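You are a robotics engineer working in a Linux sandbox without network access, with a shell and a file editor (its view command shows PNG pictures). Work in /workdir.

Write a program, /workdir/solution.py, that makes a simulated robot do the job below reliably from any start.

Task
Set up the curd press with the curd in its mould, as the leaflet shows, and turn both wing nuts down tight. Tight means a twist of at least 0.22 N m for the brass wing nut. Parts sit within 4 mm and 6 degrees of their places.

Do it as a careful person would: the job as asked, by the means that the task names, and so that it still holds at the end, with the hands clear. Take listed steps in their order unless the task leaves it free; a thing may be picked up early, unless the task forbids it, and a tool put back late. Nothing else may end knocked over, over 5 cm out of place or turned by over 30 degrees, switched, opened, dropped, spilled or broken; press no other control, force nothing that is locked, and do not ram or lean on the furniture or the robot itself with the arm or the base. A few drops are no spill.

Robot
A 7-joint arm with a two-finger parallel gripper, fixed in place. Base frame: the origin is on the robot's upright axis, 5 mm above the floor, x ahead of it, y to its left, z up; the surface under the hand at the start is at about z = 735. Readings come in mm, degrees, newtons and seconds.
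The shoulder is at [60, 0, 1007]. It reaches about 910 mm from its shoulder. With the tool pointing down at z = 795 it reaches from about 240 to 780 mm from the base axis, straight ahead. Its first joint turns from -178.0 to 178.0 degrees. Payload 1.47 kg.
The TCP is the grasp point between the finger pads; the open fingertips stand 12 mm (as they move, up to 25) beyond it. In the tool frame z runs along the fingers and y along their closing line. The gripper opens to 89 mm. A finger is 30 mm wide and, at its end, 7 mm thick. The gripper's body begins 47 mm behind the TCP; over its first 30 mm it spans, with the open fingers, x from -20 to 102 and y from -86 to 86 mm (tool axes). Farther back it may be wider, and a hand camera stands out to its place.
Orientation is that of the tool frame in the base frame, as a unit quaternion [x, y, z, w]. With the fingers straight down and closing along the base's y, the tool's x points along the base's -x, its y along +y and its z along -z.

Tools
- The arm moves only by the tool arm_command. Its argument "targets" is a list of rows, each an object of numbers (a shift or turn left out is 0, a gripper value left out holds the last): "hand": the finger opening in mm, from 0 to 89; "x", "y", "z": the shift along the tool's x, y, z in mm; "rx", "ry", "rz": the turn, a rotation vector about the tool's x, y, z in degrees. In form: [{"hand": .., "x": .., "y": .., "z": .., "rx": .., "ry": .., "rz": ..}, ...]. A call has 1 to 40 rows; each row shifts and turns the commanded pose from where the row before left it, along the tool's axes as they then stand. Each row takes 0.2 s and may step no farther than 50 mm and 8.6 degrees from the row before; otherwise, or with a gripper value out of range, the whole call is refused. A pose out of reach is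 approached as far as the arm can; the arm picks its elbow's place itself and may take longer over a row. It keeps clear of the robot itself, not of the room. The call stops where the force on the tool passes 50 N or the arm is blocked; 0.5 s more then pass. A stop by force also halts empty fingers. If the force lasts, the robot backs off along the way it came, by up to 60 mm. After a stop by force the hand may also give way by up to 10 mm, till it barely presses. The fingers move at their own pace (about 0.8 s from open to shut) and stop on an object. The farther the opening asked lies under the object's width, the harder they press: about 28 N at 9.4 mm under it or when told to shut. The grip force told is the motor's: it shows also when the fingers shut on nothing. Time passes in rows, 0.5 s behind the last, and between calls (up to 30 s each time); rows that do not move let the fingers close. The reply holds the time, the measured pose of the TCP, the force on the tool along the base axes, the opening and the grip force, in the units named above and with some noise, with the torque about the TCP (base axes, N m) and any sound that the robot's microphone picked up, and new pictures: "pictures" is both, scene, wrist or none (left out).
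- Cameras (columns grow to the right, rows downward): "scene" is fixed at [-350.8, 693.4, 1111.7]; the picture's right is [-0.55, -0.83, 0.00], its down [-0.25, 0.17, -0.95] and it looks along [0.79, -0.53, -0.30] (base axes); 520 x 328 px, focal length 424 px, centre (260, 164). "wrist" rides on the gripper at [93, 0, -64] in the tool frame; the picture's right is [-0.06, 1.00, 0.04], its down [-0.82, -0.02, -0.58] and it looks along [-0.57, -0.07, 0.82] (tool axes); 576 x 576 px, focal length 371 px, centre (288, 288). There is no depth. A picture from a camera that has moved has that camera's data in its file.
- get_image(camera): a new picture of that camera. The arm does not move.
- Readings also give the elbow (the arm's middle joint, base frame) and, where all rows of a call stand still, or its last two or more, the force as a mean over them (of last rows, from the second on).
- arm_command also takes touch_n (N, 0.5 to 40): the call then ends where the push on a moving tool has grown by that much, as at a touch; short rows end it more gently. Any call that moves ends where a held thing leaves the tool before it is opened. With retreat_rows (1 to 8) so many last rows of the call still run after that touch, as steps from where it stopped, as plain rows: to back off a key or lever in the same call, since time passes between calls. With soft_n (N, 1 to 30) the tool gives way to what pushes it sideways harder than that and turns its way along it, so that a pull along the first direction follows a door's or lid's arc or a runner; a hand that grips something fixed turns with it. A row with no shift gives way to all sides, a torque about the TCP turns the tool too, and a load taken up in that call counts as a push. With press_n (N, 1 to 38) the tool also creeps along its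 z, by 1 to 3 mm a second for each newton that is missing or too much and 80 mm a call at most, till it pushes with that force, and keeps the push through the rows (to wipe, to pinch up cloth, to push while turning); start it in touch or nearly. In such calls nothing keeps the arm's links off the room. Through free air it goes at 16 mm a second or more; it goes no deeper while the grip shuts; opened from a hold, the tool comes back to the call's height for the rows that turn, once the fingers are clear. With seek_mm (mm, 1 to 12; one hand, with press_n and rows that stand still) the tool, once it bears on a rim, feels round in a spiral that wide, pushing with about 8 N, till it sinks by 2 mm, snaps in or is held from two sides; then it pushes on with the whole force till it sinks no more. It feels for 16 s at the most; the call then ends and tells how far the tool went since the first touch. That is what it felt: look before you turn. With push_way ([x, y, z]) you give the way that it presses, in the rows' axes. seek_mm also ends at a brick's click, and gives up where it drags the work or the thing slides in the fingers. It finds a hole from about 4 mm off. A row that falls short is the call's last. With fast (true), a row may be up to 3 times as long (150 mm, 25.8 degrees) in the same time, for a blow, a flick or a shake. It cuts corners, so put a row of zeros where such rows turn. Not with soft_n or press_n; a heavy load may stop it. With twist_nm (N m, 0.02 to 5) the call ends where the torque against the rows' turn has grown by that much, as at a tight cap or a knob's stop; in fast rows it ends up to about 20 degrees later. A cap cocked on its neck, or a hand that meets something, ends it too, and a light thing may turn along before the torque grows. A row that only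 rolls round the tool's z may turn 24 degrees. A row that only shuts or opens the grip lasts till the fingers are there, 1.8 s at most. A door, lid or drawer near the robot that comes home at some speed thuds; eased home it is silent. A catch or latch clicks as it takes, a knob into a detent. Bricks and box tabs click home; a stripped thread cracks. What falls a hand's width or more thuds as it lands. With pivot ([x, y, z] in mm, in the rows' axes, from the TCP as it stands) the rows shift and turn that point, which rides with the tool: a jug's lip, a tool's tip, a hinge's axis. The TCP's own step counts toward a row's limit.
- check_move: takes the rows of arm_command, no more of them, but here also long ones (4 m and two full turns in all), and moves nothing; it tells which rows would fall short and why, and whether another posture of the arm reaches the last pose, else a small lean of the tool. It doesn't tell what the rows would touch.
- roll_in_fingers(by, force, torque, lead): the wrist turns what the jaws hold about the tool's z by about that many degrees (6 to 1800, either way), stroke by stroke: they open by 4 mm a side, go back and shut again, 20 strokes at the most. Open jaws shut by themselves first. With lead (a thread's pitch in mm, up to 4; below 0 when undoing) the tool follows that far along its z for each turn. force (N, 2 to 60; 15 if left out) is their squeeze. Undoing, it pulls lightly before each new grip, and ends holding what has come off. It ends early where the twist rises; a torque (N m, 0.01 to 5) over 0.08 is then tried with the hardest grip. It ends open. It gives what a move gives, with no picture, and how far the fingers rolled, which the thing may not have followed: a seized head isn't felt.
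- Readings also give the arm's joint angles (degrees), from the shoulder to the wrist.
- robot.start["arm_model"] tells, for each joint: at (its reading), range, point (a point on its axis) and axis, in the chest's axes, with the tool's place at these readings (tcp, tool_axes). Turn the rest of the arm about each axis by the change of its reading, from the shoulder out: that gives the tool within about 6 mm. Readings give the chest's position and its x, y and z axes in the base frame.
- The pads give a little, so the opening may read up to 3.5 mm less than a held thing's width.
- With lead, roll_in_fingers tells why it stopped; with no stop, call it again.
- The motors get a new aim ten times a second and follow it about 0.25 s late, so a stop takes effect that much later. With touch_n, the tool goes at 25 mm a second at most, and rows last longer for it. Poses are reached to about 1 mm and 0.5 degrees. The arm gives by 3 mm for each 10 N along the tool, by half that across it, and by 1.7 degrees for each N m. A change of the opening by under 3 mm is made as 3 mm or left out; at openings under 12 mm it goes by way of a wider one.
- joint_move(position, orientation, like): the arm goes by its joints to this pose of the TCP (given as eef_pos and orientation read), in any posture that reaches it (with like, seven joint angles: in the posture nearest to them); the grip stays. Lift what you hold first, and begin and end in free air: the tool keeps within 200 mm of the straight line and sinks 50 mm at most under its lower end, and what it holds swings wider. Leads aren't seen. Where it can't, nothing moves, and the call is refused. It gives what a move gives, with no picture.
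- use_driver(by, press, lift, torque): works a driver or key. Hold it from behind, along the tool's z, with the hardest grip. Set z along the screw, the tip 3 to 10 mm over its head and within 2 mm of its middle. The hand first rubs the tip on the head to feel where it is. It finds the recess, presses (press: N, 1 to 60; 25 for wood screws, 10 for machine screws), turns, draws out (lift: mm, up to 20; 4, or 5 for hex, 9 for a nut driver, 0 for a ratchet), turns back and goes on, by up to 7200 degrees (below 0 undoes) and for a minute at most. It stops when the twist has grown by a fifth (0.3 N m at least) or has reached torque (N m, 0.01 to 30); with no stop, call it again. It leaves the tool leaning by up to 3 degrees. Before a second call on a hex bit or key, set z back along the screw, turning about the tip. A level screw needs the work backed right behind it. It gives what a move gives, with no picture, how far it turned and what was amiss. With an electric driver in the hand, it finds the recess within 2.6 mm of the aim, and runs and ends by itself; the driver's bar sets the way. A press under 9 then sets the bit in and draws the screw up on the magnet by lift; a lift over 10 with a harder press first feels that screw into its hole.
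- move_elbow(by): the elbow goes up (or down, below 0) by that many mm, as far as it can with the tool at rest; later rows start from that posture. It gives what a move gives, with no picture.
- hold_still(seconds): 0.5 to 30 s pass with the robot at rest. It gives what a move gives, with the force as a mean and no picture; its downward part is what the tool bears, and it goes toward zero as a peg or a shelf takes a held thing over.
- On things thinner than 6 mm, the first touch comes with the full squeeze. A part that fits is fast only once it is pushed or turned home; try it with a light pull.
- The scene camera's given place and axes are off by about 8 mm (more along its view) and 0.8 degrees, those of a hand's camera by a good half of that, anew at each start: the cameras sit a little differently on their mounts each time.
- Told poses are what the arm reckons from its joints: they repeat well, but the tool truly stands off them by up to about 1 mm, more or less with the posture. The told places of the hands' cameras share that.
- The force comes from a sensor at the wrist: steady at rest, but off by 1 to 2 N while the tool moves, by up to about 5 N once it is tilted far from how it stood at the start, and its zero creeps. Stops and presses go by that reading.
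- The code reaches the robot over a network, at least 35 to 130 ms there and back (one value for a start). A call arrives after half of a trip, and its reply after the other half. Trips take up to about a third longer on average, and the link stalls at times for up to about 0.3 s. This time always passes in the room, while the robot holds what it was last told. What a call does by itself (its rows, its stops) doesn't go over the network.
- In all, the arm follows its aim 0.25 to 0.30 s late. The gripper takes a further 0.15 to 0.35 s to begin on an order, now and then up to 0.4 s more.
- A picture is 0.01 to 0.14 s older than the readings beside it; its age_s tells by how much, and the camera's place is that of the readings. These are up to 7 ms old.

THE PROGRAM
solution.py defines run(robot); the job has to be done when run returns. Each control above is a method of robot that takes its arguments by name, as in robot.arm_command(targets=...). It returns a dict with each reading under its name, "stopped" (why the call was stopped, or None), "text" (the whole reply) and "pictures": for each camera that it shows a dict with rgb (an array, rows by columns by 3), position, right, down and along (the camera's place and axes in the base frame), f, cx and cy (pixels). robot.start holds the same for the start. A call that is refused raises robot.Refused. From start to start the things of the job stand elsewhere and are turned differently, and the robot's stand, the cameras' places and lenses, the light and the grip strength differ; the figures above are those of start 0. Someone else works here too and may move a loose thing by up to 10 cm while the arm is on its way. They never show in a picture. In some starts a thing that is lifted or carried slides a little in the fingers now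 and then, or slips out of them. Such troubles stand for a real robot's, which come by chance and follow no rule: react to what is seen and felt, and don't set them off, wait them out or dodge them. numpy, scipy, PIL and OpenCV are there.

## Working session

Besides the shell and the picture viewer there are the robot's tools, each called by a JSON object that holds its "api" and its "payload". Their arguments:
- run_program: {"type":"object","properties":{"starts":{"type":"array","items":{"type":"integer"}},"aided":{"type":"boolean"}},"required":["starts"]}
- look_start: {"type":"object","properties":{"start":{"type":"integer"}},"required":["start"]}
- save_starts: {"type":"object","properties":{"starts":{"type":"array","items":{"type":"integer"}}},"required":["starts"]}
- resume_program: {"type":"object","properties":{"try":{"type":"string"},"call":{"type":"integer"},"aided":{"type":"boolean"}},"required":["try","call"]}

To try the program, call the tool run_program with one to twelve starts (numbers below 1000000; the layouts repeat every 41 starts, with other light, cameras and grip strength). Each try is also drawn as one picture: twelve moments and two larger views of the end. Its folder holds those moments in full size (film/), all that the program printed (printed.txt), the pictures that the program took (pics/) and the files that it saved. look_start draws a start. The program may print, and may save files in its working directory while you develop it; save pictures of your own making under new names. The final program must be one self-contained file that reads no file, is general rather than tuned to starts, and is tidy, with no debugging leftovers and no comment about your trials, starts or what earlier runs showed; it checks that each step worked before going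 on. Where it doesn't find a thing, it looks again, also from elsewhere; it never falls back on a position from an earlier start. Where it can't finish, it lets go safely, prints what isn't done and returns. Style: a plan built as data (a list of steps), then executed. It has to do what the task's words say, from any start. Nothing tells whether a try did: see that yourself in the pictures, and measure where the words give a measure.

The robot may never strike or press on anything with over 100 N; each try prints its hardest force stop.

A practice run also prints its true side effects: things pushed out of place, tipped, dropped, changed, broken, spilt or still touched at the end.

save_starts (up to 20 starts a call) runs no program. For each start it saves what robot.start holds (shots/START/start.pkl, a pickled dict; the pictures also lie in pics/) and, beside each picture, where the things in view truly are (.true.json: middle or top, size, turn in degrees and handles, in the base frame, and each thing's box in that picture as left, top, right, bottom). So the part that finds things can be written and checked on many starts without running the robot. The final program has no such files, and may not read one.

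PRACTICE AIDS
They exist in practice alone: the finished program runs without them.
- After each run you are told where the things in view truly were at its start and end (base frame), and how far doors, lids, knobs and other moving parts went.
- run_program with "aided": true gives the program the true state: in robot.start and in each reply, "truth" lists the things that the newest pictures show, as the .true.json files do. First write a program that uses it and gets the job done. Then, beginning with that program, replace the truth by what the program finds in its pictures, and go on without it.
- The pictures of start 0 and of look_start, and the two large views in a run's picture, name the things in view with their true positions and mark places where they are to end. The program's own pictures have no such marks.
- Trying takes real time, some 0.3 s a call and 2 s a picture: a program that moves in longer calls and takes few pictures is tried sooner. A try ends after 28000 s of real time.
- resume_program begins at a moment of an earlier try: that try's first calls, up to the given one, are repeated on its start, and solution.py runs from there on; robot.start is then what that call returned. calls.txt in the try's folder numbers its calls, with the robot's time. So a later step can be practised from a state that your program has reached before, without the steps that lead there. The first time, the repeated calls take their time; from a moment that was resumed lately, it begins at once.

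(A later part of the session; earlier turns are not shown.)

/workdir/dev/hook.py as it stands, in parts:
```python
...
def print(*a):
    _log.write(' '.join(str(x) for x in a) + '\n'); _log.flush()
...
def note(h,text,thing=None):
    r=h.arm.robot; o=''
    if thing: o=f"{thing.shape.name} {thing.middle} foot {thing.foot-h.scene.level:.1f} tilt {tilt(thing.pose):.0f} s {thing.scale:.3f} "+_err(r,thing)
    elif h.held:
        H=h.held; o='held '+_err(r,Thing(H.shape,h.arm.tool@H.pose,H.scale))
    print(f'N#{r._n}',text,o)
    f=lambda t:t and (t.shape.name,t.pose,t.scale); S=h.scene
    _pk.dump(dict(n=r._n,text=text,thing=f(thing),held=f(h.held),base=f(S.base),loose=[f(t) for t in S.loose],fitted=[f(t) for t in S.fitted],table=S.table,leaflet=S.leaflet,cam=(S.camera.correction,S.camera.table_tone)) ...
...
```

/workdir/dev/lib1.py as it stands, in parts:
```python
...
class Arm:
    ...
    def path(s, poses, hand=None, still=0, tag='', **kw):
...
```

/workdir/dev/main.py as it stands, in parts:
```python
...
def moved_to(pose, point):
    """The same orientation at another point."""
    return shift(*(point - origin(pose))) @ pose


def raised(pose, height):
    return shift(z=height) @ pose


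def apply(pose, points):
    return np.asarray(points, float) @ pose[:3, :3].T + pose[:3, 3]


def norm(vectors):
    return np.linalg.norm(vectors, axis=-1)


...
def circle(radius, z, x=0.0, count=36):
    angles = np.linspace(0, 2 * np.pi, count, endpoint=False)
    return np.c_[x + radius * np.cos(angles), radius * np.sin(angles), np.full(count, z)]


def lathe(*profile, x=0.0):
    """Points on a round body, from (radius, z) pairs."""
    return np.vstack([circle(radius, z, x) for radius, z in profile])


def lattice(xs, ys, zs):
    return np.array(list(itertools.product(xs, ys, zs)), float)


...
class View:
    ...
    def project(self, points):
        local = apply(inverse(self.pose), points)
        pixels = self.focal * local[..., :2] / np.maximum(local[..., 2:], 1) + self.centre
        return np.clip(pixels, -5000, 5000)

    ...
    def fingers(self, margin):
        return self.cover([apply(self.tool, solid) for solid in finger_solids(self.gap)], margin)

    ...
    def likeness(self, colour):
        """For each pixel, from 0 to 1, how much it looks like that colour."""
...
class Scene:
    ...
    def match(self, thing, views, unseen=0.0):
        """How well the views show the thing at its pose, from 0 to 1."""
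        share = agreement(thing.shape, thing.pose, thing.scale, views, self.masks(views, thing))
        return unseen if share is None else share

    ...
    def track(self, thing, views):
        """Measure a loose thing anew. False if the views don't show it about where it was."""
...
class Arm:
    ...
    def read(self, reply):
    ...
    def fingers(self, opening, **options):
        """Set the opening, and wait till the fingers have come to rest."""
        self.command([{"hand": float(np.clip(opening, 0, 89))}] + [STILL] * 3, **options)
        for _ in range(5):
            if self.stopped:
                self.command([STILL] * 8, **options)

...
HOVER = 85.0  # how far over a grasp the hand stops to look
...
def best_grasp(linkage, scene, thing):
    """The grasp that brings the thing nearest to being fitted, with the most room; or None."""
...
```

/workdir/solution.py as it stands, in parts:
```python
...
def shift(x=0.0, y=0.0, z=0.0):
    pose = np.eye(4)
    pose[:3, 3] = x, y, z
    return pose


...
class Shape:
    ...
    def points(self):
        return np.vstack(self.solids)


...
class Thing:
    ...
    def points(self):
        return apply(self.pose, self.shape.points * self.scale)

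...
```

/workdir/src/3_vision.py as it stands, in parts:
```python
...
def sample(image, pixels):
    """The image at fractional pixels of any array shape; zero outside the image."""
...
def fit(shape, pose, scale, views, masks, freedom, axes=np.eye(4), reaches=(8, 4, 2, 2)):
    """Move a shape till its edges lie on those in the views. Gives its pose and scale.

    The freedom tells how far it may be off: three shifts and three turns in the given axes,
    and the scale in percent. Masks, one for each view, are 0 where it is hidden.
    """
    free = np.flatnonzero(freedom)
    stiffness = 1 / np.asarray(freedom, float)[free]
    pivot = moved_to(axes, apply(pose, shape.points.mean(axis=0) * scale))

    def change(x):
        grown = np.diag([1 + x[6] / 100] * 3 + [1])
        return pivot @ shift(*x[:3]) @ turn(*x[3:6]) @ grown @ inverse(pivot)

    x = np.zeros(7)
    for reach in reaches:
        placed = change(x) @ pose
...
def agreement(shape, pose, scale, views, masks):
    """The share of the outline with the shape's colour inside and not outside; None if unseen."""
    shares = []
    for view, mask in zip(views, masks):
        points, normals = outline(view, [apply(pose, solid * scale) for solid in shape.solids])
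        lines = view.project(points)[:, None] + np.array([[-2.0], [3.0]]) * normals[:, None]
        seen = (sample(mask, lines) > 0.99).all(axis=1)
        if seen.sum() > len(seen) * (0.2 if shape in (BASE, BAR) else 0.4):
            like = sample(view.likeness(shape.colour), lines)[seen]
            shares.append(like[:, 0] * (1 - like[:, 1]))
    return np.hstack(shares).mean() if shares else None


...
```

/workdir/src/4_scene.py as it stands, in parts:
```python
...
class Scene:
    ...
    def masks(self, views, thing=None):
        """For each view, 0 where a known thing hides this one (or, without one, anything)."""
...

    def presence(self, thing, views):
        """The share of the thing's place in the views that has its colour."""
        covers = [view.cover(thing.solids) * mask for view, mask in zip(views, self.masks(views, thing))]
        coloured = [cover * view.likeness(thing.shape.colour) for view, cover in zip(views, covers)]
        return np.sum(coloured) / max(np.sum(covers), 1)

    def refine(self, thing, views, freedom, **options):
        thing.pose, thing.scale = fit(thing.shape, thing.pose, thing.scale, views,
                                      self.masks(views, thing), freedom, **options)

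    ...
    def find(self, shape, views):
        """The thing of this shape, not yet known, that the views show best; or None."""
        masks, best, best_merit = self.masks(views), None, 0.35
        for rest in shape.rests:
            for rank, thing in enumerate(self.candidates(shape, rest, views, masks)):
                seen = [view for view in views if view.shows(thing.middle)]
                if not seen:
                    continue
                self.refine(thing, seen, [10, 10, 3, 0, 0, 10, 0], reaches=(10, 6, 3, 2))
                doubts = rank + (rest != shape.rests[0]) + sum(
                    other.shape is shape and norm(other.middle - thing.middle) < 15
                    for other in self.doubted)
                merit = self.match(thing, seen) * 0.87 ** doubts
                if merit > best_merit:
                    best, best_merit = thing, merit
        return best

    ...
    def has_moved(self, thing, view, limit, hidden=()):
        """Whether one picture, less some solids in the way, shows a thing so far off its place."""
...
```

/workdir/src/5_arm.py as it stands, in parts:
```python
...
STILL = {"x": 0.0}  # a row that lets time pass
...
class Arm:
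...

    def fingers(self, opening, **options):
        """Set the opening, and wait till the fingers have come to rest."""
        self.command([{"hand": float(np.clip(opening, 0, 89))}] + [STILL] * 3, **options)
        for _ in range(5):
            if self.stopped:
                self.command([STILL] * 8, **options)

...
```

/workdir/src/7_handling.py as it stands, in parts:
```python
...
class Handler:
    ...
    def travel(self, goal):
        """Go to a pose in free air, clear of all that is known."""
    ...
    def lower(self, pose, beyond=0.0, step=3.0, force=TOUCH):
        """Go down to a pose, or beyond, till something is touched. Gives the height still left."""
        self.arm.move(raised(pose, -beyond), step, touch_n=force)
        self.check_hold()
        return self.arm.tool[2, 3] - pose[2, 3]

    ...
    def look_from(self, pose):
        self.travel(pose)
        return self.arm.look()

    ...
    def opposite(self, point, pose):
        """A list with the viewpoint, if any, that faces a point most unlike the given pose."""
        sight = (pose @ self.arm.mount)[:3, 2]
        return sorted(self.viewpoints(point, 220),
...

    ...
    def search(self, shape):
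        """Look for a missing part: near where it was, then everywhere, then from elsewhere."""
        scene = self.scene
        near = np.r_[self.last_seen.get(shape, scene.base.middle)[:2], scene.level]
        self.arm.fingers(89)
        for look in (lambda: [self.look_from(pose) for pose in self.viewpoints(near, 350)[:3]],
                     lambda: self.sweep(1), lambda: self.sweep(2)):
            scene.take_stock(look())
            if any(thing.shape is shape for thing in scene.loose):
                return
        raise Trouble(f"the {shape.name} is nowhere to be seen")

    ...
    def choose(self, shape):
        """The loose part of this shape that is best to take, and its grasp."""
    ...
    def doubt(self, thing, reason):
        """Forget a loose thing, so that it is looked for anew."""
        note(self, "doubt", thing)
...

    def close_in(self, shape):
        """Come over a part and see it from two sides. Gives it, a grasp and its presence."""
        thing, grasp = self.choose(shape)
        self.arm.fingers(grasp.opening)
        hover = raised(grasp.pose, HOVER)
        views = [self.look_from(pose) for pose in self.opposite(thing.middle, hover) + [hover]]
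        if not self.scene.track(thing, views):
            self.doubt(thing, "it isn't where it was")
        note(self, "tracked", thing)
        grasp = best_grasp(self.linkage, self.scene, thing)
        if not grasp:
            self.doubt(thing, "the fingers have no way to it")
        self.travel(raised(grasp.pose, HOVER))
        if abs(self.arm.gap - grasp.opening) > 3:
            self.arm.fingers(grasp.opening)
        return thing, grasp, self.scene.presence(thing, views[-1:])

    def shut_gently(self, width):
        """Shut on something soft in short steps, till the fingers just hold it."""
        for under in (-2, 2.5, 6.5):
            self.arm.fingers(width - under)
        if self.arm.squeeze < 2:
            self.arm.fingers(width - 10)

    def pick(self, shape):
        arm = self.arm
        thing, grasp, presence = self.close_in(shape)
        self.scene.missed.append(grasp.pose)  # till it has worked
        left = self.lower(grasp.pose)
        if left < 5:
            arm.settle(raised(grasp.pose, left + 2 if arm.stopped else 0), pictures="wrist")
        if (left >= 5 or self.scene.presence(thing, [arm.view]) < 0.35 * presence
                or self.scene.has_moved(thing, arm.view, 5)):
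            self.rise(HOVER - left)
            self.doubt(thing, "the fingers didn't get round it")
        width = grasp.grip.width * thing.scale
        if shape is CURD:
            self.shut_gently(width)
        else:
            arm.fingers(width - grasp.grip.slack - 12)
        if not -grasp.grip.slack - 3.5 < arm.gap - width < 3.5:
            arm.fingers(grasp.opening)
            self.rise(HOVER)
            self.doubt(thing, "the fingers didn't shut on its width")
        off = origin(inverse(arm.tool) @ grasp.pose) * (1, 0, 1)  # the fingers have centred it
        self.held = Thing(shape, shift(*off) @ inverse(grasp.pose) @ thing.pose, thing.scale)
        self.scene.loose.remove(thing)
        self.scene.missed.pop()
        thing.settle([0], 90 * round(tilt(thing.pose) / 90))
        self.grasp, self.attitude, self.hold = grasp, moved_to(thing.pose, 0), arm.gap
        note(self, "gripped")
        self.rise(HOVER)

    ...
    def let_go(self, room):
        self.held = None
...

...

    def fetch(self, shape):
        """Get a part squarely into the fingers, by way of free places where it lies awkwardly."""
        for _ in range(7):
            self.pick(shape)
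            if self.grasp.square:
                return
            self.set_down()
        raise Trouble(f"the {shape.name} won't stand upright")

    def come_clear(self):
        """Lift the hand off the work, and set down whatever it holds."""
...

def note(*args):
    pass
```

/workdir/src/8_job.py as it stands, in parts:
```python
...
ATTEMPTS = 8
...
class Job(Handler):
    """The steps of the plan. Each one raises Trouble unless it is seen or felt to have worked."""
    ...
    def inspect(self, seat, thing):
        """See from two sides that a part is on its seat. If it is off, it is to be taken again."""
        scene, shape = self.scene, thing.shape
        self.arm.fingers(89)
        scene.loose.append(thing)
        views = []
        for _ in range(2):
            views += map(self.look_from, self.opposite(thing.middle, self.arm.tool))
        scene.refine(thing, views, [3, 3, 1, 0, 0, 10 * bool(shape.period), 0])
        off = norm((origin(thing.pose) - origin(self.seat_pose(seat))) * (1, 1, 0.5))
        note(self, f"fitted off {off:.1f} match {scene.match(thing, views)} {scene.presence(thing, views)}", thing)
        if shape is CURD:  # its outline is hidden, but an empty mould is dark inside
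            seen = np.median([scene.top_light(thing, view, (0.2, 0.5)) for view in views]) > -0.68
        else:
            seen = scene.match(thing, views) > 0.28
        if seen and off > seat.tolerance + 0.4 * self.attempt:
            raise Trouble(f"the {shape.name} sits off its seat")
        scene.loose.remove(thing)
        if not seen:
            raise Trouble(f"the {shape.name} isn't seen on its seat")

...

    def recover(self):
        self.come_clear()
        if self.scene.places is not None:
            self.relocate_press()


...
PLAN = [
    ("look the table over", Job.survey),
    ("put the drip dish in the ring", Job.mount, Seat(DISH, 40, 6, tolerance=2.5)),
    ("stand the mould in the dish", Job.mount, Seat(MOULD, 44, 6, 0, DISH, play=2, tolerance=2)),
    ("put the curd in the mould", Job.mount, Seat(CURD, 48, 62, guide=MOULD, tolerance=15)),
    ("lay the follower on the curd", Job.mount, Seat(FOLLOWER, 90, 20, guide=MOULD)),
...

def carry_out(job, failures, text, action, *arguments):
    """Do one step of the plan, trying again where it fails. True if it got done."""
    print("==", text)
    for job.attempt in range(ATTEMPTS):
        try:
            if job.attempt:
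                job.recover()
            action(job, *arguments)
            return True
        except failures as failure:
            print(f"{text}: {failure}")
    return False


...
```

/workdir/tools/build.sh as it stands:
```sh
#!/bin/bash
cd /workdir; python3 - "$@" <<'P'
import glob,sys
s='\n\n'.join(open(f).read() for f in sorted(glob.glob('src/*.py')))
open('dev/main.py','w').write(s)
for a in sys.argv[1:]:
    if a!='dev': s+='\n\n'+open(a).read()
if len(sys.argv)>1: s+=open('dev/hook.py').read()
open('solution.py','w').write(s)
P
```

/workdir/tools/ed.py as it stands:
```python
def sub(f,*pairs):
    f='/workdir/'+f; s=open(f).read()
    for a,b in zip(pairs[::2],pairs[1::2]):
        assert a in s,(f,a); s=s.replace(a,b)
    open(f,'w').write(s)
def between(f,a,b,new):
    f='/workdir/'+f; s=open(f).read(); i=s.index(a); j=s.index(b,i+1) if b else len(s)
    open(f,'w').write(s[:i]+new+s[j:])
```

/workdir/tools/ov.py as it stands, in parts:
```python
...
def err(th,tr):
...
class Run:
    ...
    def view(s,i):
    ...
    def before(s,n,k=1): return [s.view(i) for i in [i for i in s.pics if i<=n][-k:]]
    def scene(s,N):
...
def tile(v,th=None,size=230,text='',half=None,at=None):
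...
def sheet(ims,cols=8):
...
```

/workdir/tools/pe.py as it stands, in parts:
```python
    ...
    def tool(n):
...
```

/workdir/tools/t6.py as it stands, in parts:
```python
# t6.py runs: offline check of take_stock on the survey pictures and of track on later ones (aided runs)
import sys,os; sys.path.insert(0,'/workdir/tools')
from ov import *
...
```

```bash
cd /workdir && cat > /tmp/e2.py <<'EOF'
import sys; sys.path.insert(0,'/workdir/tools')
from ed import *
between('src/7_handling.py','    def close_in(self','    def shut_gently','''    def close_in(self, shape):
        """Choose a part and a grasp, and come over it. Gives it and how plainly it is seen."""
        thing, self.grasp = self.choose(shape)
        self.arm.fingers(self.grasp.opening)
        hover = raised(self.grasp.pose, HOVER)
        views = [self.look_from(pose) for pose in self.opposite(thing.middle, hover) + [hover]]
        if not self.scene.track(thing, views):
            self.doubt(thing, "it isn't where it was")
        note(self, "tracked", thing)
        self.grasp = best_grasp(self.linkage, self.scene, thing)
        if not self.grasp:
            self.doubt(thing, "the fingers have no way to it")
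        self.travel(raised(self.grasp.pose, HOVER))
        if abs(self.arm.gap - self.grasp.opening) > 3:
            self.arm.fingers(self.grasp.opening)
        return thing, self.scene.presence(thing, views[-1:])

''')
sub('src/7_handling.py','''        arm = self.arm
        thing, grasp, presence = self.close_in(shape)
        self.scene.missed.append(grasp.pose)  # till it has worked
''','''        thing, presence = self.close_in(shape)
        arm, grasp = self.arm, self.grasp
''','''        self.scene.missed.pop()
''','','self.grasp, self.attitude, self.hold = grasp, moved_to(thing.pose, 0), arm.gap','self.attitude, self.hold = moved_to(thing.pose, 0), arm.gap')
sub('src/8_job.py','''    def recover(self):
        self.come_clear()
''','''    def recover(self):
        if self.grasp:
            self.scene.missed.append(self.grasp.pose)
        self.come_clear()
''')
EOF
python3 /tmp/e2.py && tools/build.sh dev && grep -v '^  #' runs/027_start35/log.txt | sed -n '/first spacer/,/first wing/p' | cut -c1-150; cat tools/t6.py
```

```text
== put on the first spacer
N#222 tracked spacer [713.5 208.3 748.1] foot 0.0 tilt 0 s 0.977 ERR [-0.5  0.3 -0.7] yaw -0.0 truetilt 0
N#226 gripped held ERR [-0.4  0.3 -0.8] yaw -0.0 truetilt 0
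N#231 over seat held ERR [ 0.1  0.3 -0.5] yaw -0.0 truetilt 0
N#233 gate held ERR [ 0.7  0.3 -0.5] yaw -0.0 truetilt 1
N#234 left -0.3 held ERR [0.1 0.3 0.1] yaw -0.0 truetilt 0
N#241 fitted off 0.6 match 0.663444995880127 0.7696723341941833 spacer [548.4 324.3 909.4] foot 161.3 tilt 0 s 0.977 ERR [-0.6  0.3 -0.4] yaw -0.0 tru
== put on the second spacer
N#248 tracked spacer [573.6 443.  748.1] foot 0.0 tilt 0 s 0.977 ERR [-0.4  0.  -0.7] yaw -0.0 truetilt 0
N#252 doubt spacer [573.6 443.  748.1] foot 0.0 tilt 0 s 0.977 ERR [-0.4  0.  -0.7] yaw -0.0 truetilt 0
put on the second spacer: the spacer wasn't taken: the fingers didn't get round it
N#266 base press base [472.9 358.6 757.3] foot -1.6 tilt 0 s 0.977 ERR [-0.1 -0.4 -2.3] yaw -0.0 truetilt 0
N#278 doubt spacer [252.2 659.9 748.1] foot 0.0 tilt 0 s 0.977 ERR [-321.8  216.9   -0.7] yaw -0.0 truetilt 0
put on the second spacer: the spacer wasn't taken: it isn't where it was
N#292 base press base [472.8 358.7 757.3] foot -1.6 tilt 0 s 0.977 ERR [-0.2 -0.3 -2.3] yaw -0.0 truetilt 0
N#299 doubt spacer [645.8 749.8 750.5] foot 2.4 tilt 0 s 0.977 ERR [ 71.8 306.8   1.7] yaw -0.0 truetilt 0
put on the second spacer: the spacer wasn't taken: the fingers have no way to it
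N#313 base press base [472.8 358.6 757.3] foot -1.6 tilt 0 s 0.977 ERR [-0.2 -0.4 -2.3] yaw -0.0 truetilt 0
N#335 tracked spacer [573.4 442.4 748.1] foot 0.0 tilt 0 s 0.977 ERR [-0.6 -0.6 -0.7] yaw -0.0 truetilt 0
N#339 gripped held ERR [-0.6 -0.7 -0.7] yaw -0.0 truetilt 0
N#343 over seat held ERR [ 0.1 -0.  -0.3] yaw -0.0 truetilt 0
N#345 gate held ERR [ 0.2 -0.4 -0.6] yaw -0.0 truetilt 0
N#346 left -1.5 held ERR [-0.4 -0.2 -0.1] yaw -0.0 truetilt 0
N#353 fitted off 0.6 match 0.7084059715270996 0.7651519179344177 spacer [397.3 392.  909.6] foot 161.5 tilt 0 s 0.977 ERR [-0.7 -0.  -0.2] yaw -0.0 tr
== put on the first wing nut
# t6.py runs: offline check of take_stock on the survey pictures and of track on later ones (aided runs)
import sys,os; sys.path.insert(0,'/workdir/tools')
from ov import *
rng=np.random.default_rng(0)
for d in sorted(sum([glob.glob('/workdir/runs/'+a) for a in sys.argv[1:]],[])):
    R=Run(os.path.basename(d)); N=[n for n in R.notes if n['text'].startswith('table felt')][0]; S,_=R.scene(N)
    vs=[R.view(i) for i in R.pics if 0<i<=N['n']][-13:]; T=list({str(t['centre']):t for v in vs for t in v.truth}.values())
    S.loose=[]; S.take_stock(vs); o=[]
    for t in S.loose:
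        e=err(t,T); m=S.match(t,[v for v in vs if v.shows(t.middle)])
        if not norm(e[:2])<4 or m<.55 or t.shape is NUT: o.append(f"{t.shape.name.split()[-1]} e{norm(e[:2]):.0f} m{m:.2f} t{tilt(t.pose):.0f}")
    ms=[]
    for N in R.notes:
        if N['text']=='tracked':
            S,th=R.scene(N); vs=R.before(N['n'],2); th.pose=shift(*rng.normal(0,2,2))@th.pose; ok=S.track(th,vs); e=err(th,vs[-1].truth); m=S.match(th,vs[-1:]) or 0
            if m<.55 or norm(e[:2])>1.6 or min(tilt(th.pose),abs(tilt(th.pose)-90))>1: ms.append(f"#{N['n']} {th.shape.name.split()[-1]} e{norm(e[:2]):.1f} m{m:.2f} t{tilt(th.pose):.0f}")
    print(R.name,len(S.things),'; '.join(o),'|','; '.join(ms),flush=True)
```

```bash
cd /workdir && cat > /tmp/t35.py <<'EOF'
import sys; sys.path.insert(0,'/workdir/tools')
from ov import *
R=Run('027_start35'); N=[N for N in R.notes if N['n']==248][0]; S,th=R.scene(N)
ims=[];ls=[]
for v in R.before(251,3)+R.before(273,3):
    ims.append(tile(v,th,290,'%.2f'%S.match(th,[v]),half=45))
    w=R.view(v.n); w.rgb=np.uint8(np.dstack([v.likeness('black')]*3)*255); ls.append(tile(w,th,290,half=45))
sheet(ims+ls,6)
EOF
python3 /tmp/t35.py
```

```text
(no output)
```

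View /workdir/pics/a.png

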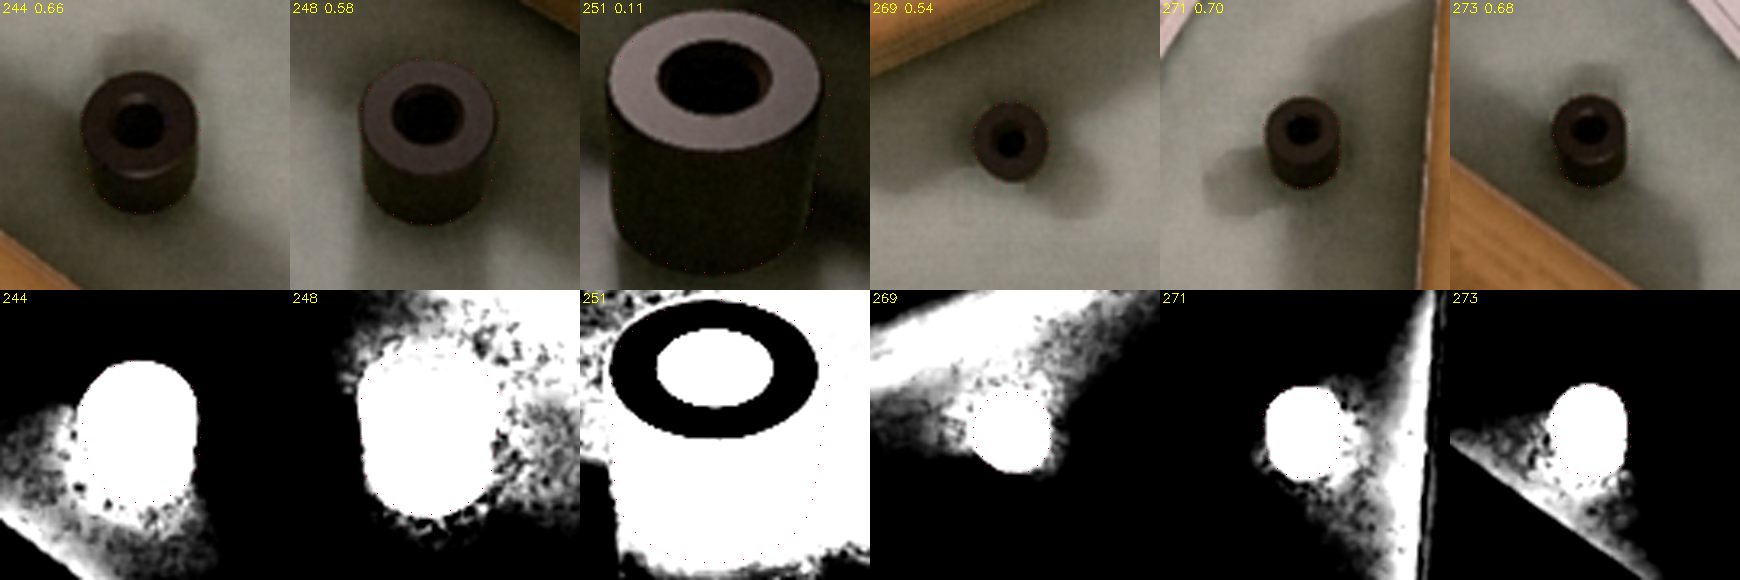

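```bash
cd /workdir && cat > /tmp/e3.py <<'EOF'
import sys; sys.path.insert(0,'/workdir/tools')
from ed import *
sub('src/3_vision.py','''            like = sample(view.likeness(shape.colour), lines)[seen]
            shares.append(like[:, 0] * (1 - like[:, 1]))
''','''            inside, outside = sample(view.likeness(shape.colour), lines)[seen].T
            if shape.colour == "black":  # a deep shadow looks black too, but less so
                step = np.diff(sample(view.tones, lines)[seen][..., 2])[:, 0]
                outside = np.minimum(outside, np.interp(step, (0.15, 0.45), (1, 0)))
            shares.append(inside * (1 - outside))
''')
sub('src/4_scene.py','''doubts = rank + (rest != shape.rests[0]) + sum(''','''doubts = rank + (rest != shape.rests[0]) + 2 * (len(seen) < 2) + sum(''')
EOF
python3 /tmp/e3.py && tools/build.sh dev && cat > tools/t8.py <<'EOF'
# t8.py runs: has_moved/presence at the close view of each pick, against the truth
import sys,os; sys.path.insert(0,'/workdir/tools')
from ov import *
for d in sorted(sum([glob.glob('/workdir/runs/'+a) for a in sys.argv[2:]],[])):
    if not os.path.isdir(d): continue
    R=Run(os.path.basename(d)); o=[]
    for N in R.notes:
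        if N['text']=='tracked' and sys.argv[1] in N['thing'][0]:
            S,th=R.scene(N); nx=[i for i in R.pics if N['n']<i<=N['n']+7]
            if not nx: continue
            v=R.view(nx[0])
            if v.tool[2,3]>S.level+70: continue
            p0=S.presence(th,R.before(N['n'])); p=S.presence(th,[v])/p0; hm=S.has_moved(th,v,5); e=norm(err(th,v.truth)[:2]); m=S.match(th,[v])
            if sys.argv[1] or hm or m<.4 or p<.6 or not e<4: o.append(f"{N['thing'][0][-4:]}#{v.n} e{e:.0f} m{m:.2f} p{p:.2f}{' MOVED'*int(hm)}")
    print(R.name,'; '.join(o),flush=True)
EOF
python3 tools/t8.py spacer '027*' '024*' '023*' 2>&1 | cut -c1-260
```

```text
023_start10 acer#221 e0 m0.74 p1.02; acer#246 e0 m0.80 p1.01
023_start24 acer#216 e1 m0.87 p1.03; acer#238 e1 m0.95 p1.03
023_start26 
023_start27 acer#189 e1 m0.84 p1.09; acer#206 e1 m1.00 p1.04; acer#232 e1 m0.98 p1.02; acer#249 e1 m0.99 p1.05
023_start5 acer#229 e0 m0.40 p1.02; acer#256 e1 m0.49 p1.04
023_start8 acer#202 e0 m0.98 p1.06; acer#227 e78 m0.12 p0.49; acer#261 e0 m0.99 p1.03; acer#279 e1 m0.86 p1.07
024_start24 acer#188 e1 m0.87 p1.02; acer#210 e0 m0.94 p1.02
024_start26 acer#203 e0 m0.85 p1.01; acer#226 e1 m0.95 p0.99; acer#241 e0 m0.96 p1.02
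024_start28 acer#247 e1 m0.79 p1.07; acer#272 e1 m0.71 p1.15
024_start29 acer#236 e83 m0.01 p0.00 MOVED; acer#266 e1 m0.85 p1.06; acer#289 e1 m0.84 p1.09
024_start30 acer#206 e1 m0.84 p1.01; acer#229 e1 m0.96 p1.00; acer#247 e0 m0.63 p1.02
024_start31 
024_start32 acer#201 e1 m0.54 p1.07; acer#225 e1 m0.51 p1.06
024_start33 acer#205 e0 m0.82 p1.07; acer#230 e0 m0.88 p1.06
027_start31 acer#287 e1 m0.58 p1.04; acer#312 e1 m0.51 p0.81
027_start34 acer#296 e2 m0.70 p1.05; acer#320 e1 m0.53 p0.70; acer#350 e2 m0.97 p1.00
027_start35 acer#225 e1 m0.91 p1.07; acer#251 e0 m0.43 p0.70; acer#338 e1 m0.99 p1.02
027_start36 acer#232 e0 m0.82 p1.05; acer#256 e0 m0.90 p1.00; acer#273 enan m0.73 p1.01
027_start37 acer#233 e1 m0.85 p0.97; acer#257 e1 m0.98 p1.04
027_start38 acer#197 e1 m0.63 p1.06; acer#224 e1 m0.74 p1.07
027_start39 acer#237 e1 m0.84 p1.08; acer#262 e1 m0.83 p1.02
027_start40 acer#203 e1 m0.68 p1.04; acer#226 e1 m0.57 p1.04
```

```bash
cd /workdir && (python3 tools/t8.py '' '027*' '024*' 2>&1 | cut -c1-260) & cd /workdir && timeout 560 python3 tools/t6.py '027_start3[14579]' '024_start2[489]' 2>&1 | cut -c1-330 > /tmp/t6.txt; wait; cat /tmp/t6.txt
```

```text
024_start24 dish#41 e0 m0.32 p0.91;  bar#164 e0 m0.40 p0.79
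024_start26 curd#98 e1 m0.28 p0.90
024_start28 curd#102 e1 m0.30 p0.96;  bar#222 e1 m0.31 p0.82
024_start29 curd#101 e1 m0.17 p0.88; curd#118 e1 m0.37 p0.90; acer#236 e83 m0.01 p0.00 MOVED
024_start30 ould#73 e1 m0.24 p1.19; curd#101 e1 m0.34 p0.95;  bar#181 e1 m0.31 p0.86;  nut#288 e2 m0.33 p0.98
024_start31 curd#172 e0 m0.35 p0.95;  bar#256 e91 m0.01 p0.81 MOVED;  bar#297 e92 m0.23 p1.16 MOVED;  bar#338 e92 m0.26 p1.18 MOVED;  bar#379 e92 m0.29 p1.18 MOVED;  bar#420 e93 m0.30 p1.17 MOVED;  bar#461 e90 m0.22 p1.17 MOVED;  bar#502 e90 m0.23 p1.17 MOVED;
024_start32 dish#40 e2 m0.00 p0.85; curd#96 e1 m0.31 p0.96;  nut#269 e1 m0.38 p0.98;  nut#369 e2 m0.38 p0.96;  nut#385 e0 m0.35 p0.99
024_start33 
027_start31 dish#44 e1 m0.27 p0.99; curd#104 e1 m0.30 p0.96; curd#139 e1 m0.20 p0.94;  nut#335 e1 m0.36 p0.95;  nut#489 e2 m0.26 p1.02;  nut#540 e1 m0.35 p0.85;  nut#560 e1 m0.35 p0.83;  nut#580 e1 m0.38 p0.82;  nut#614 e0 m0.23 p0.91
027_start34 
027_start35 dish#44 e1 m0.29 p0.54
027_start36 curd#104 e1 m0.34 p0.98; curd#123 enan m0.27 p0.97; ower#155 enan m0.55 p0.93; acer#273 enan m0.73 p1.01;  nut#332 enan m0.51 p1.02;  nut#352 enan m0.35 p0.98;  nut#374 enan m0.74 p1.04;  nut#479 enan m0.46 p0.93;  nut#495 enan m0.40 p0.98;  nut#51
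027_start37 lock#152 e63 m0.04 p0.09 MOVED;  nut#398 e1 m0.00 p0.00
027_start38  nut#250 e1 m0.40 p0.99;  nut#346 e0 m0.33 p0.98;  nut#362 e2 m0.35 p0.97
027_start39 curd#103 e54 m0.00 p0.08;  nut#290 e1 m0.37 p0.98
027_start40 
024_start24 11 nut e1 m0.86 t90; nut e0 m0.97 t90 | 
024_start28 11 nut e1 m0.95 t90; nut e2 m0.90 t90 | #292 nut e1.8 m0.70 t90
024_start29 11 nut e1 m0.93 t90; nut e1 m0.79 t90 | 
027_start31 11 nut e1 m0.93 t90; nut e2 m0.88 t90 | #235 block e1.0 m0.52 t0; #347 nut e2.0 m0.63 t90; #486 nut e1.7 m0.60 t90; #502 nut e1.7 m0.61 t90; #537 nut e1.2 m0.63 t121; #553 nut e0.9 m0.65 t121; #573 nut e0.7 m0.61 t121; #626 nut e2.2 m0.63 t90
027_start34 11 nut e2 m0.91 t90; nut e1 m0.75 t90 | #251 bar e1.7 m0.93 t0; #268 bar e1.9 m0.91 t0; #388 nut e2.5 m0.69 t90
027_start35 11 nut e2 m0.99 t90; nut e0 m0.95 t90 | 
027_start37 11 nut e1 m0.92 t90; nut e1 m0.91 t90 | 
027_start39 11 nut e1 m0.90 t90; nut e1 m0.84 t90 | 
```

```bash
cd /workdir && cat tools/n.sh; awk '/N#39[0-9]/{f=1} f{print; c++} c>16{exit}' runs/027_start37/log.txt | cut -c1-190; cat > /tmp/t35.py <<'EOF'
import sys; sys.path.insert(0,'/workdir/tools')
from ov import *
R=Run('027_start37'); N=[N for N in R.notes if N['n']<398 and N['text']=='tracked'][-1]; S,th=R.scene(N)
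ims=[]
for v in R.before(398,3):
    ims.append(tile(v,th,300,'%.2f'%S.match(th,[v]),half=110))
sheet(ims,3)
EOF
python3 /tmp/t35.py
```

```text
#!/bin/bash
# n.sh 013_start0 [from to]: notes, or all lines between two call numbers
f=/workdir/runs/$1/log.txt
if [ -z "$2" ]; then grep -v '^  #' $f; else awk "/^  #$2 /{p=1} /^  #$(($3+1)) /{p=0} p" $f | sed -E "s/ t[0-9.]+ / /; s/'pictures': 'wrist'/P/; s/ \[-?[0-9]+(, -?[0-9]+){5}, (-?[0-9]+)\]/ j\2/; s/, /,/g; s/['{}]//g"; fi | sed -E 's/ +/ /g; s/\[ /[/g; s/ \]/]/g; s/(\.[0-9]{3})[0-9]+/\1/g; s/ yaw -?0.0//; s/ truetilt 0//; s/ tilt 0 s [0-9.]+//' | cut -c1-220
N#395 tracked wing nut [331.1 247.9 740.8] foot 0.0 tilt 90 s 1.044 ERR [-0.9  0.9 -0.1] yaw -1.7 truetilt 90
  #396 j t914.4 [319.4, 236.6, 843.9] F [0.1, -0.1, 0.2] Tz 0.01 gap 56.8 0.0 [43, -13, 0, 155, 0, 33, 0]   
  #397 a t921.0 [318.1, 236.2, 759.4] F [0.5, -0.3, -0.1] Tz 0.01 gap 56.8 0.1 [42, 2, 0, 158, -1, 14, 1] {'touch_n': 4.0}  
  #398 a t922.1 [319.1, 236.4, 757.9] F [0.25, -0.17, 0.08] Tz 0.01 gap 56.8 0.1 [42, 3, 0, 157, -1, 13, 1] {'pictures': 'wrist'}  
  #399 a t924.0 [319.6, 236.2, 842.1] F [0.3, -0.3, 0.3] Tz 0.0 gap 56.8 0.1 [42, -13, 0, 155, 0, 33, 0]   
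N#399 doubt wing nut [331.1 247.9 740.8] foot 0.0 tilt 90 s 1.044 ERR [-0.9  0.9 -0.1] yaw -1.7 truetilt 90
put on the second wing nut: the wing nut wasn't taken: the fingers didn't get round it
  #400 a t927.1 [320.0, 236.1, 1023.2] F [0.2, 0.0, -0.3] Tz 0.0 gap 56.8 0.2 [41, -28, 1, 135, 0, 68, 0]   
  #401 a t929.1 [320.0, 236.1, 1023.1] F [0.29, -0.16, -0.19] Tz 0.0 gap 88.8 0.1 [41, -28, 1, 135, 0, 68, 0]   
  #402 j t932.8 [355.1, 364.4, 1032.1] F [0.5, -0.1, 0.1] Tz -0.01 gap 88.8 0.0 [44, -2, 6, 108, 0, 73, 150]   
  #403 a t933.6 [355.1, 364.0, 1032.0] F [0.41, -0.1, -0.03] Tz -0.01 gap 88.8 0.1 [44, -2, 6, 108, 0, 73, 149] {'pictures': 'wrist'}  
  #404 j t935.5 [355.1, 364.2, 1032.1] F [0.3, 0.1, -0.2] Tz 0.0 gap 88.8 0.0 [44, -2, 6, 108, 0, 73, 89]   
  #405 a t936.3 [355.1, 364.1, 1032.0] F [0.33, 0.07, -0.08] Tz 0.0 gap 88.8 0.1 [44, -2, 6, 108, 0, 73, 89] {'pictures': 'wrist'}  
  #406 j t938.3 [355.1, 364.3, 1032.1] F [0.2, -0.1, 0.3] Tz 0.0 gap 88.8 0.1 [44, -2, 6, 108, 0, 73, 29]   
  #407 a t939.0 [355.0, 364.2, 1032.1] F [0.28, -0.02, 0.2] Tz 0.0 gap 88.8 0.1 [44, -2, 6, 108, 0, 73, 29] {'pictures': 'wrist'}  
  #408 j t941.0 [355.0, 364.3, 1032.1] F [0.8, -0.3, 0.2] Tz 0.0 gap 88.8 0.0 [44, -1, 6, 108, 0, 73, -30]   
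  #409 a t941.8 [355.0, 364.3, 1032.1] F [0.6, -0.16, 0.21] Tz 0.0 gap 88.8 0.1 [44, -1, 6, 108, 0, 73, -30] {'pictures': 'wrist'}  
```

View /workdir/pics/a.png

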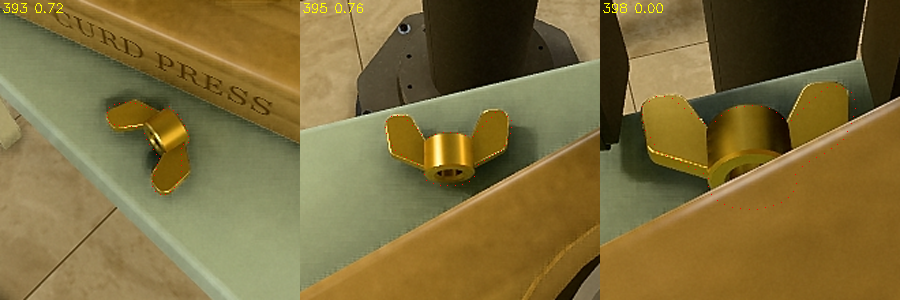

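```bash
cd /workdir && cat > /tmp/e4.py <<'EOF'
import sys; sys.path.insert(0,'/workdir/tools')
from ed import *
between('src/4_scene.py','    def presence(self','    def refine(self','''    def presence(self, thing, view):
        """The share of the thing's place in a view that has its colour; 1 if it is hidden."""
        cover = view.cover(thing.solids) * self.masks([view], thing)[0]
        return (np.sum(cover * view.likeness(thing.shape.colour)) + 50) / (np.sum(cover) + 50)

''')
sub('src/7_handling.py','self.scene.presence(thing, views[-1:])','self.scene.presence(thing, views[-1])','self.scene.presence(thing, [arm.view])','self.scene.presence(thing, arm.view)',
'''    def fetch(self, shape):''','''    def lay_down(self):
        """Lower what is held onto whatever is under it, and let go there."""
        if self.held:
            self.lower(self.arm.tool, beyond=self.arm.tool[2, 3] - self.scene.level)
            self.let_go(15)

    def fetch(self, shape):''')
sub('tools/t8.py',"S.presence(th,R.before(N['n']))","S.presence(th,R.before(N['n'])[0])","S.presence(th,[v])","S.presence(th,v)")
sub('src/8_job.py',' {scene.presence(thing, views)}','','''        self.arm.fingers(89)
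        self.come_clear()
''','''        self.come_clear()
        self.arm.fingers(89)
''')
between('src/8_job.py','''

def carry_out(''',None,'''RETREAT = [
    ("set down what is held", Job.come_clear),
    ("lay down what is still held", Job.lay_down),
    ("take the hand away", Job.withdraw),
]


def carry_out(job, attempts, text, action, *arguments):
    """Do one step, trying again where it fails. True if it got done."""
    senseless_picture = (ValueError, IndexError, cv2.error)
    for job.attempt in range(attempts):
        try:
            if job.attempt:
                job.recover()
            note(job, "== " + text)
            action(job, *arguments)
            return True
        except (Trouble, job.arm.robot.Refused, *senseless_picture) as failure:
            print(f"{text}: {failure}")
    return False


def run(robot):
    job = Job(robot)
    for number, step in enumerate(PLAN):
        if not carry_out(job, ATTEMPTS, *step):
            for way_out in RETREAT:
                carry_out(job, 1, *way_out)
            print("Not done:", "; ".join(text for text, *_ in PLAN[number:]))
            return
    print("The press is set up and both wing nuts are tight.")
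''')
sub('src/7_handling.py','''

def note(*args):
    pass
''','')
sub('dev/hook.py',"    r=h.arm.robot; o=''\n","    r=h.arm.robot; o=''\n    if text.startswith('=='): return h.attempt or print(text)\n")
EOF
python3 /tmp/e4.py; cat tools/build.sh; sed -n 30,110p src/1_geometry.py; awk 'length>100 && !/note\(/ {print FILENAME":"FNR": "$0}' src/*.py
```

```text
#!/bin/bash
cd /workdir; python3 - "$@" <<'P'
import glob,sys
s='\n\n'.join(open(f).read() for f in sorted(glob.glob('src/*.py')))
open('dev/main.py','w').write(s)
for a in sys.argv[1:]:
    if a!='dev': s+='\n\n'+open(a).read()
if len(sys.argv)>1: s+=open('dev/hook.py').read()
open('solution.py','w').write(s)
P

def turn(x=0.0, y=0.0, z=0.0):
    """The turn by a rotation vector."""
    pose = np.eye(4)
    pose[:3, :3] = cv2.Rodrigues(np.radians([x, y, z]))[0]
    return pose


def inverse(pose):
    return np.linalg.inv(pose)


def origin(pose):
    return pose[:3, 3].copy()


def rotation_vector(pose):
    return Rotation.from_matrix(pose[:3, :3]).as_rotvec(degrees=True)


def turn_exactly(pose):
    """The pose with its rounded axes made square again."""
    return shift(*origin(pose)) @ turn(*rotation_vector(pose))


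def moved_to(pose, point):
    """The same orientation at another point."""
    return shift(*(point - origin(pose))) @ pose


def raised(pose, height):
    return shift(z=height) @ pose


def apply(pose, points):
    return np.asarray(points, float) @ pose[:3, :3].T + pose[:3, 3]


def norm(vectors):
    return np.linalg.norm(vectors, axis=-1)


def unit(vectors):
    return vectors / np.maximum(norm(vectors), 1e-9)[..., None]


def wrap(angle):
    return (angle + 180) % 360 - 180


def direction(angle):
    return np.array([np.cos(np.radians(angle)), np.sin(np.radians(angle)), 0.0])


def azimuth(vector):
    return np.degrees(np.arctan2(vector[1], vector[0]))


def tilt(pose):
    """The angle between the pose's z and the upright."""
    return np.degrees(np.arctan2(norm(pose[:2, 2]), pose[2, 2]))


def lies(pose):
    """Whether the pose's z is nearer to level than to upright."""
    return 45 < tilt(pose) < 135


def circle(radius, z, x=0.0, count=36):
    angles = np.linspace(0, 2 * np.pi, count, endpoint=False)
    return np.c_[x + radius * np.cos(angles), radius * np.sin(angles), np.full(count, z)]


def lathe(*profile, x=0.0):
    """Points on a round body, from (radius, z) pairs."""
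    return np.vstack([circle(radius, z, x) for radius, z in profile])


def lattice(xs, ys, zs):
    return np.array(list(itertools.product(xs, ys, zs)), float)
src/4_scene.py:244:             pixels = view.project(apply(thing.pose, lattice((x,), (0, -11, 11), (18,)) * thing.scale))
src/6_planning.py:150:                 if rights_it or grip.floor:  # the fingers have to be clear of the table once it stands
src/6_planning.py:161:                 cost += 2 * abs(cant) + 3 * abs(offset) + 30 * (abs(grip.cant) > 45) + 200 * (bite < 2.5)
```

```bash
cd /workdir && grep -c RETREAT src/8_job.py; cat > /tmp/e5.py <<'EOF'
import sys; sys.path.insert(0,'/workdir/tools')
from ed import *
sub('src/1_geometry.py','def lathe(*profile, x=0.0):','def lathe(*profile):','circle(radius, z, x) for radius','circle(radius, z) for radius')
sub('src/4_scene.py','''            pixels = view.project(apply(thing.pose, lattice((x,), (0, -11, 11), (18,)) * thing.scale))
''','''            across = lattice((x,), (0, -11, 11), (18,)) * thing.scale
            pixels = view.project(apply(thing.pose, across))
''')
sub('src/6_planning.py','# the fingers have to be clear of the table once it stands','# the fingers must clear the table once it stands',
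'''                cost += 2 * abs(cant) + 3 * abs(offset) + 30 * (abs(grip.cant) > 45) + 200 * (bite < 2.5)
''','''                cost += 2 * abs(cant) + 3 * abs(offset)
                cost += 30 * (abs(grip.cant) > 45) + 200 * (bite < 2.5)
''')
EOF
python3 /tmp/e5.py; cat > tools/build.sh <<'EOF'
#!/bin/bash
# no argument: the final program (note() lines stripped); "dev": with the logging hook; other: an experiment
cd /workdir; python3 - "$@" <<'P'
import glob,sys,re
s='\n\n'.join(open(f).read() for f in sorted(glob.glob('src/*.py')))
final=re.sub(r'(?m)^ *note\(.*\n','',s)
open('dev/main.py','w').write(final)
for a in sys.argv[1:]:
    if a!='dev': s+='\n\n'+open(a).read()
open('solution.py','w').write(s+open('dev/hook.py').read() if len(sys.argv)>1 else final)
P
EOF
tools/build.sh; python3 -m pyflakes solution.py 2>&1 | head; python3 -m pycodestyle --max-line-length=100 solution.py 2>&1 | head -5; python3 - <<'EOF'
import ast,re,collections
s=open('/workdir/solution.py').read(); t=ast.parse(s)
names=collections.Counter(re.findall(r'\w+',s))
for n in ast.walk(t):
    if isinstance(n,(ast.FunctionDef,ast.ClassDef)) and names[n.name]<2: print('unused',n.name)
    if isinstance(n,ast.Name) and isinstance(n.ctx,ast.Store) and names[n.id]<2: print('unused var',n.id)
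    if isinstance(n,ast.Attribute) and isinstance(n.ctx,ast.Store) and names[n.attr]<2: print('unused attr',n.attr)
    if isinstance(n,ast.FunctionDef):
        st={m.id for m in ast.walk(n) if isinstance(m,ast.Name) and isinstance(m.ctx,ast.Store)}|{a.arg for a in n.args.args}
        ld={m.id for m in ast.walk(n) if isinstance(m,ast.Name) and isinstance(m.ctx,ast.Load)}
        if st-ld-{'_','self'}: print(n.name,st-ld)
print(len(s.split('\n')), 'truth' in s, 'note(' in s)
EOF
grep -n "axes=" solution.py; grep -n "fingers(.*=" solution.py; cat tools/s.sh tools/fin.py
```

```text
2
python3.13: No module named pyflakes
python3.13: No module named pycodestyle
1780 False False
426:def fit(shape, pose, scale, views, masks, freedom, axes=np.eye(4), reaches=(8, 4, 2, 2)):
#!/bin/bash
# s.sh 016: troubles, nut events and outcome of every start of a run
for d in /workdir/runs/$1_start${2:-*}; do echo "## $(basename $d)"; awk '/^  #/{n=$1; next} /^==/||/^cpu/{next} /^N#/{ if ($2=="tight"||$2=="run") printf "%s %s %s %s; ", substr($1,2),$2,$3,$4; next} {print n, $0}' $d/log.txt | sed -E 's/(put on|put|the|wing) //g; s/The press is set up.*/DONE/' | cut -c1-230; done
#!/usr/bin/env python3
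# fin.py RUN...: last true places of the fitted parts relative to the base (aided runs)
import sys,numpy as np
sys.path.insert(0,'/workdir/tools')
from tr import load
for run in sys.argv[1:]:
    R=load(run); last={}
    for name,kw,d in R:
        T=d.get('truth') or []
        b=[t for t in T if 'base' in t['name']]
        if not b: continue
        b=b[0]
        for t in T:
            if any(k in t['name'] for k in ('dish','mould','round curd','follower','block','bar')):
                last[t['name'].split()[-1]]=(np.array(t['centre'][:2])-b['centre'][:2]).astype(int).tolist()+[t['tilt']]
    print(run,str(last).replace(' ',''))
```

```bash
cd /workdir && cat > /tmp/e6.py <<'EOF'
import sys; sys.path.insert(0,'/workdir/tools')
from ed import *
sub('src/3_vision.py','freedom, axes=np.eye(4), reaches','freedom, reaches','''three shifts and three turns in the given axes,
    and the scale in percent. Masks, one for each view, are 0 where it is hidden.''','''three shifts, three turns and the scale in percent.
    Masks, one for each view, are 0 where it is hidden.''','moved_to(axes, apply(pose, shape.points.mean(axis=0) * scale))','shift(*apply(pose, shape.points.mean(axis=0) * scale))')
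sub('src/5_arm.py','def fingers(self, opening, **options)','def fingers(self, opening)','[STILL] * 3, **options)','[STILL] * 3)','[STILL] * 8, **options)','[STILL] * 8)')
EOF
python3 /tmp/e6.py; tools/build.sh dev; python3 -c "import ast;ast.parse(open('/workdir/solution.py').read())" && echo ok
```

```text
ok
```

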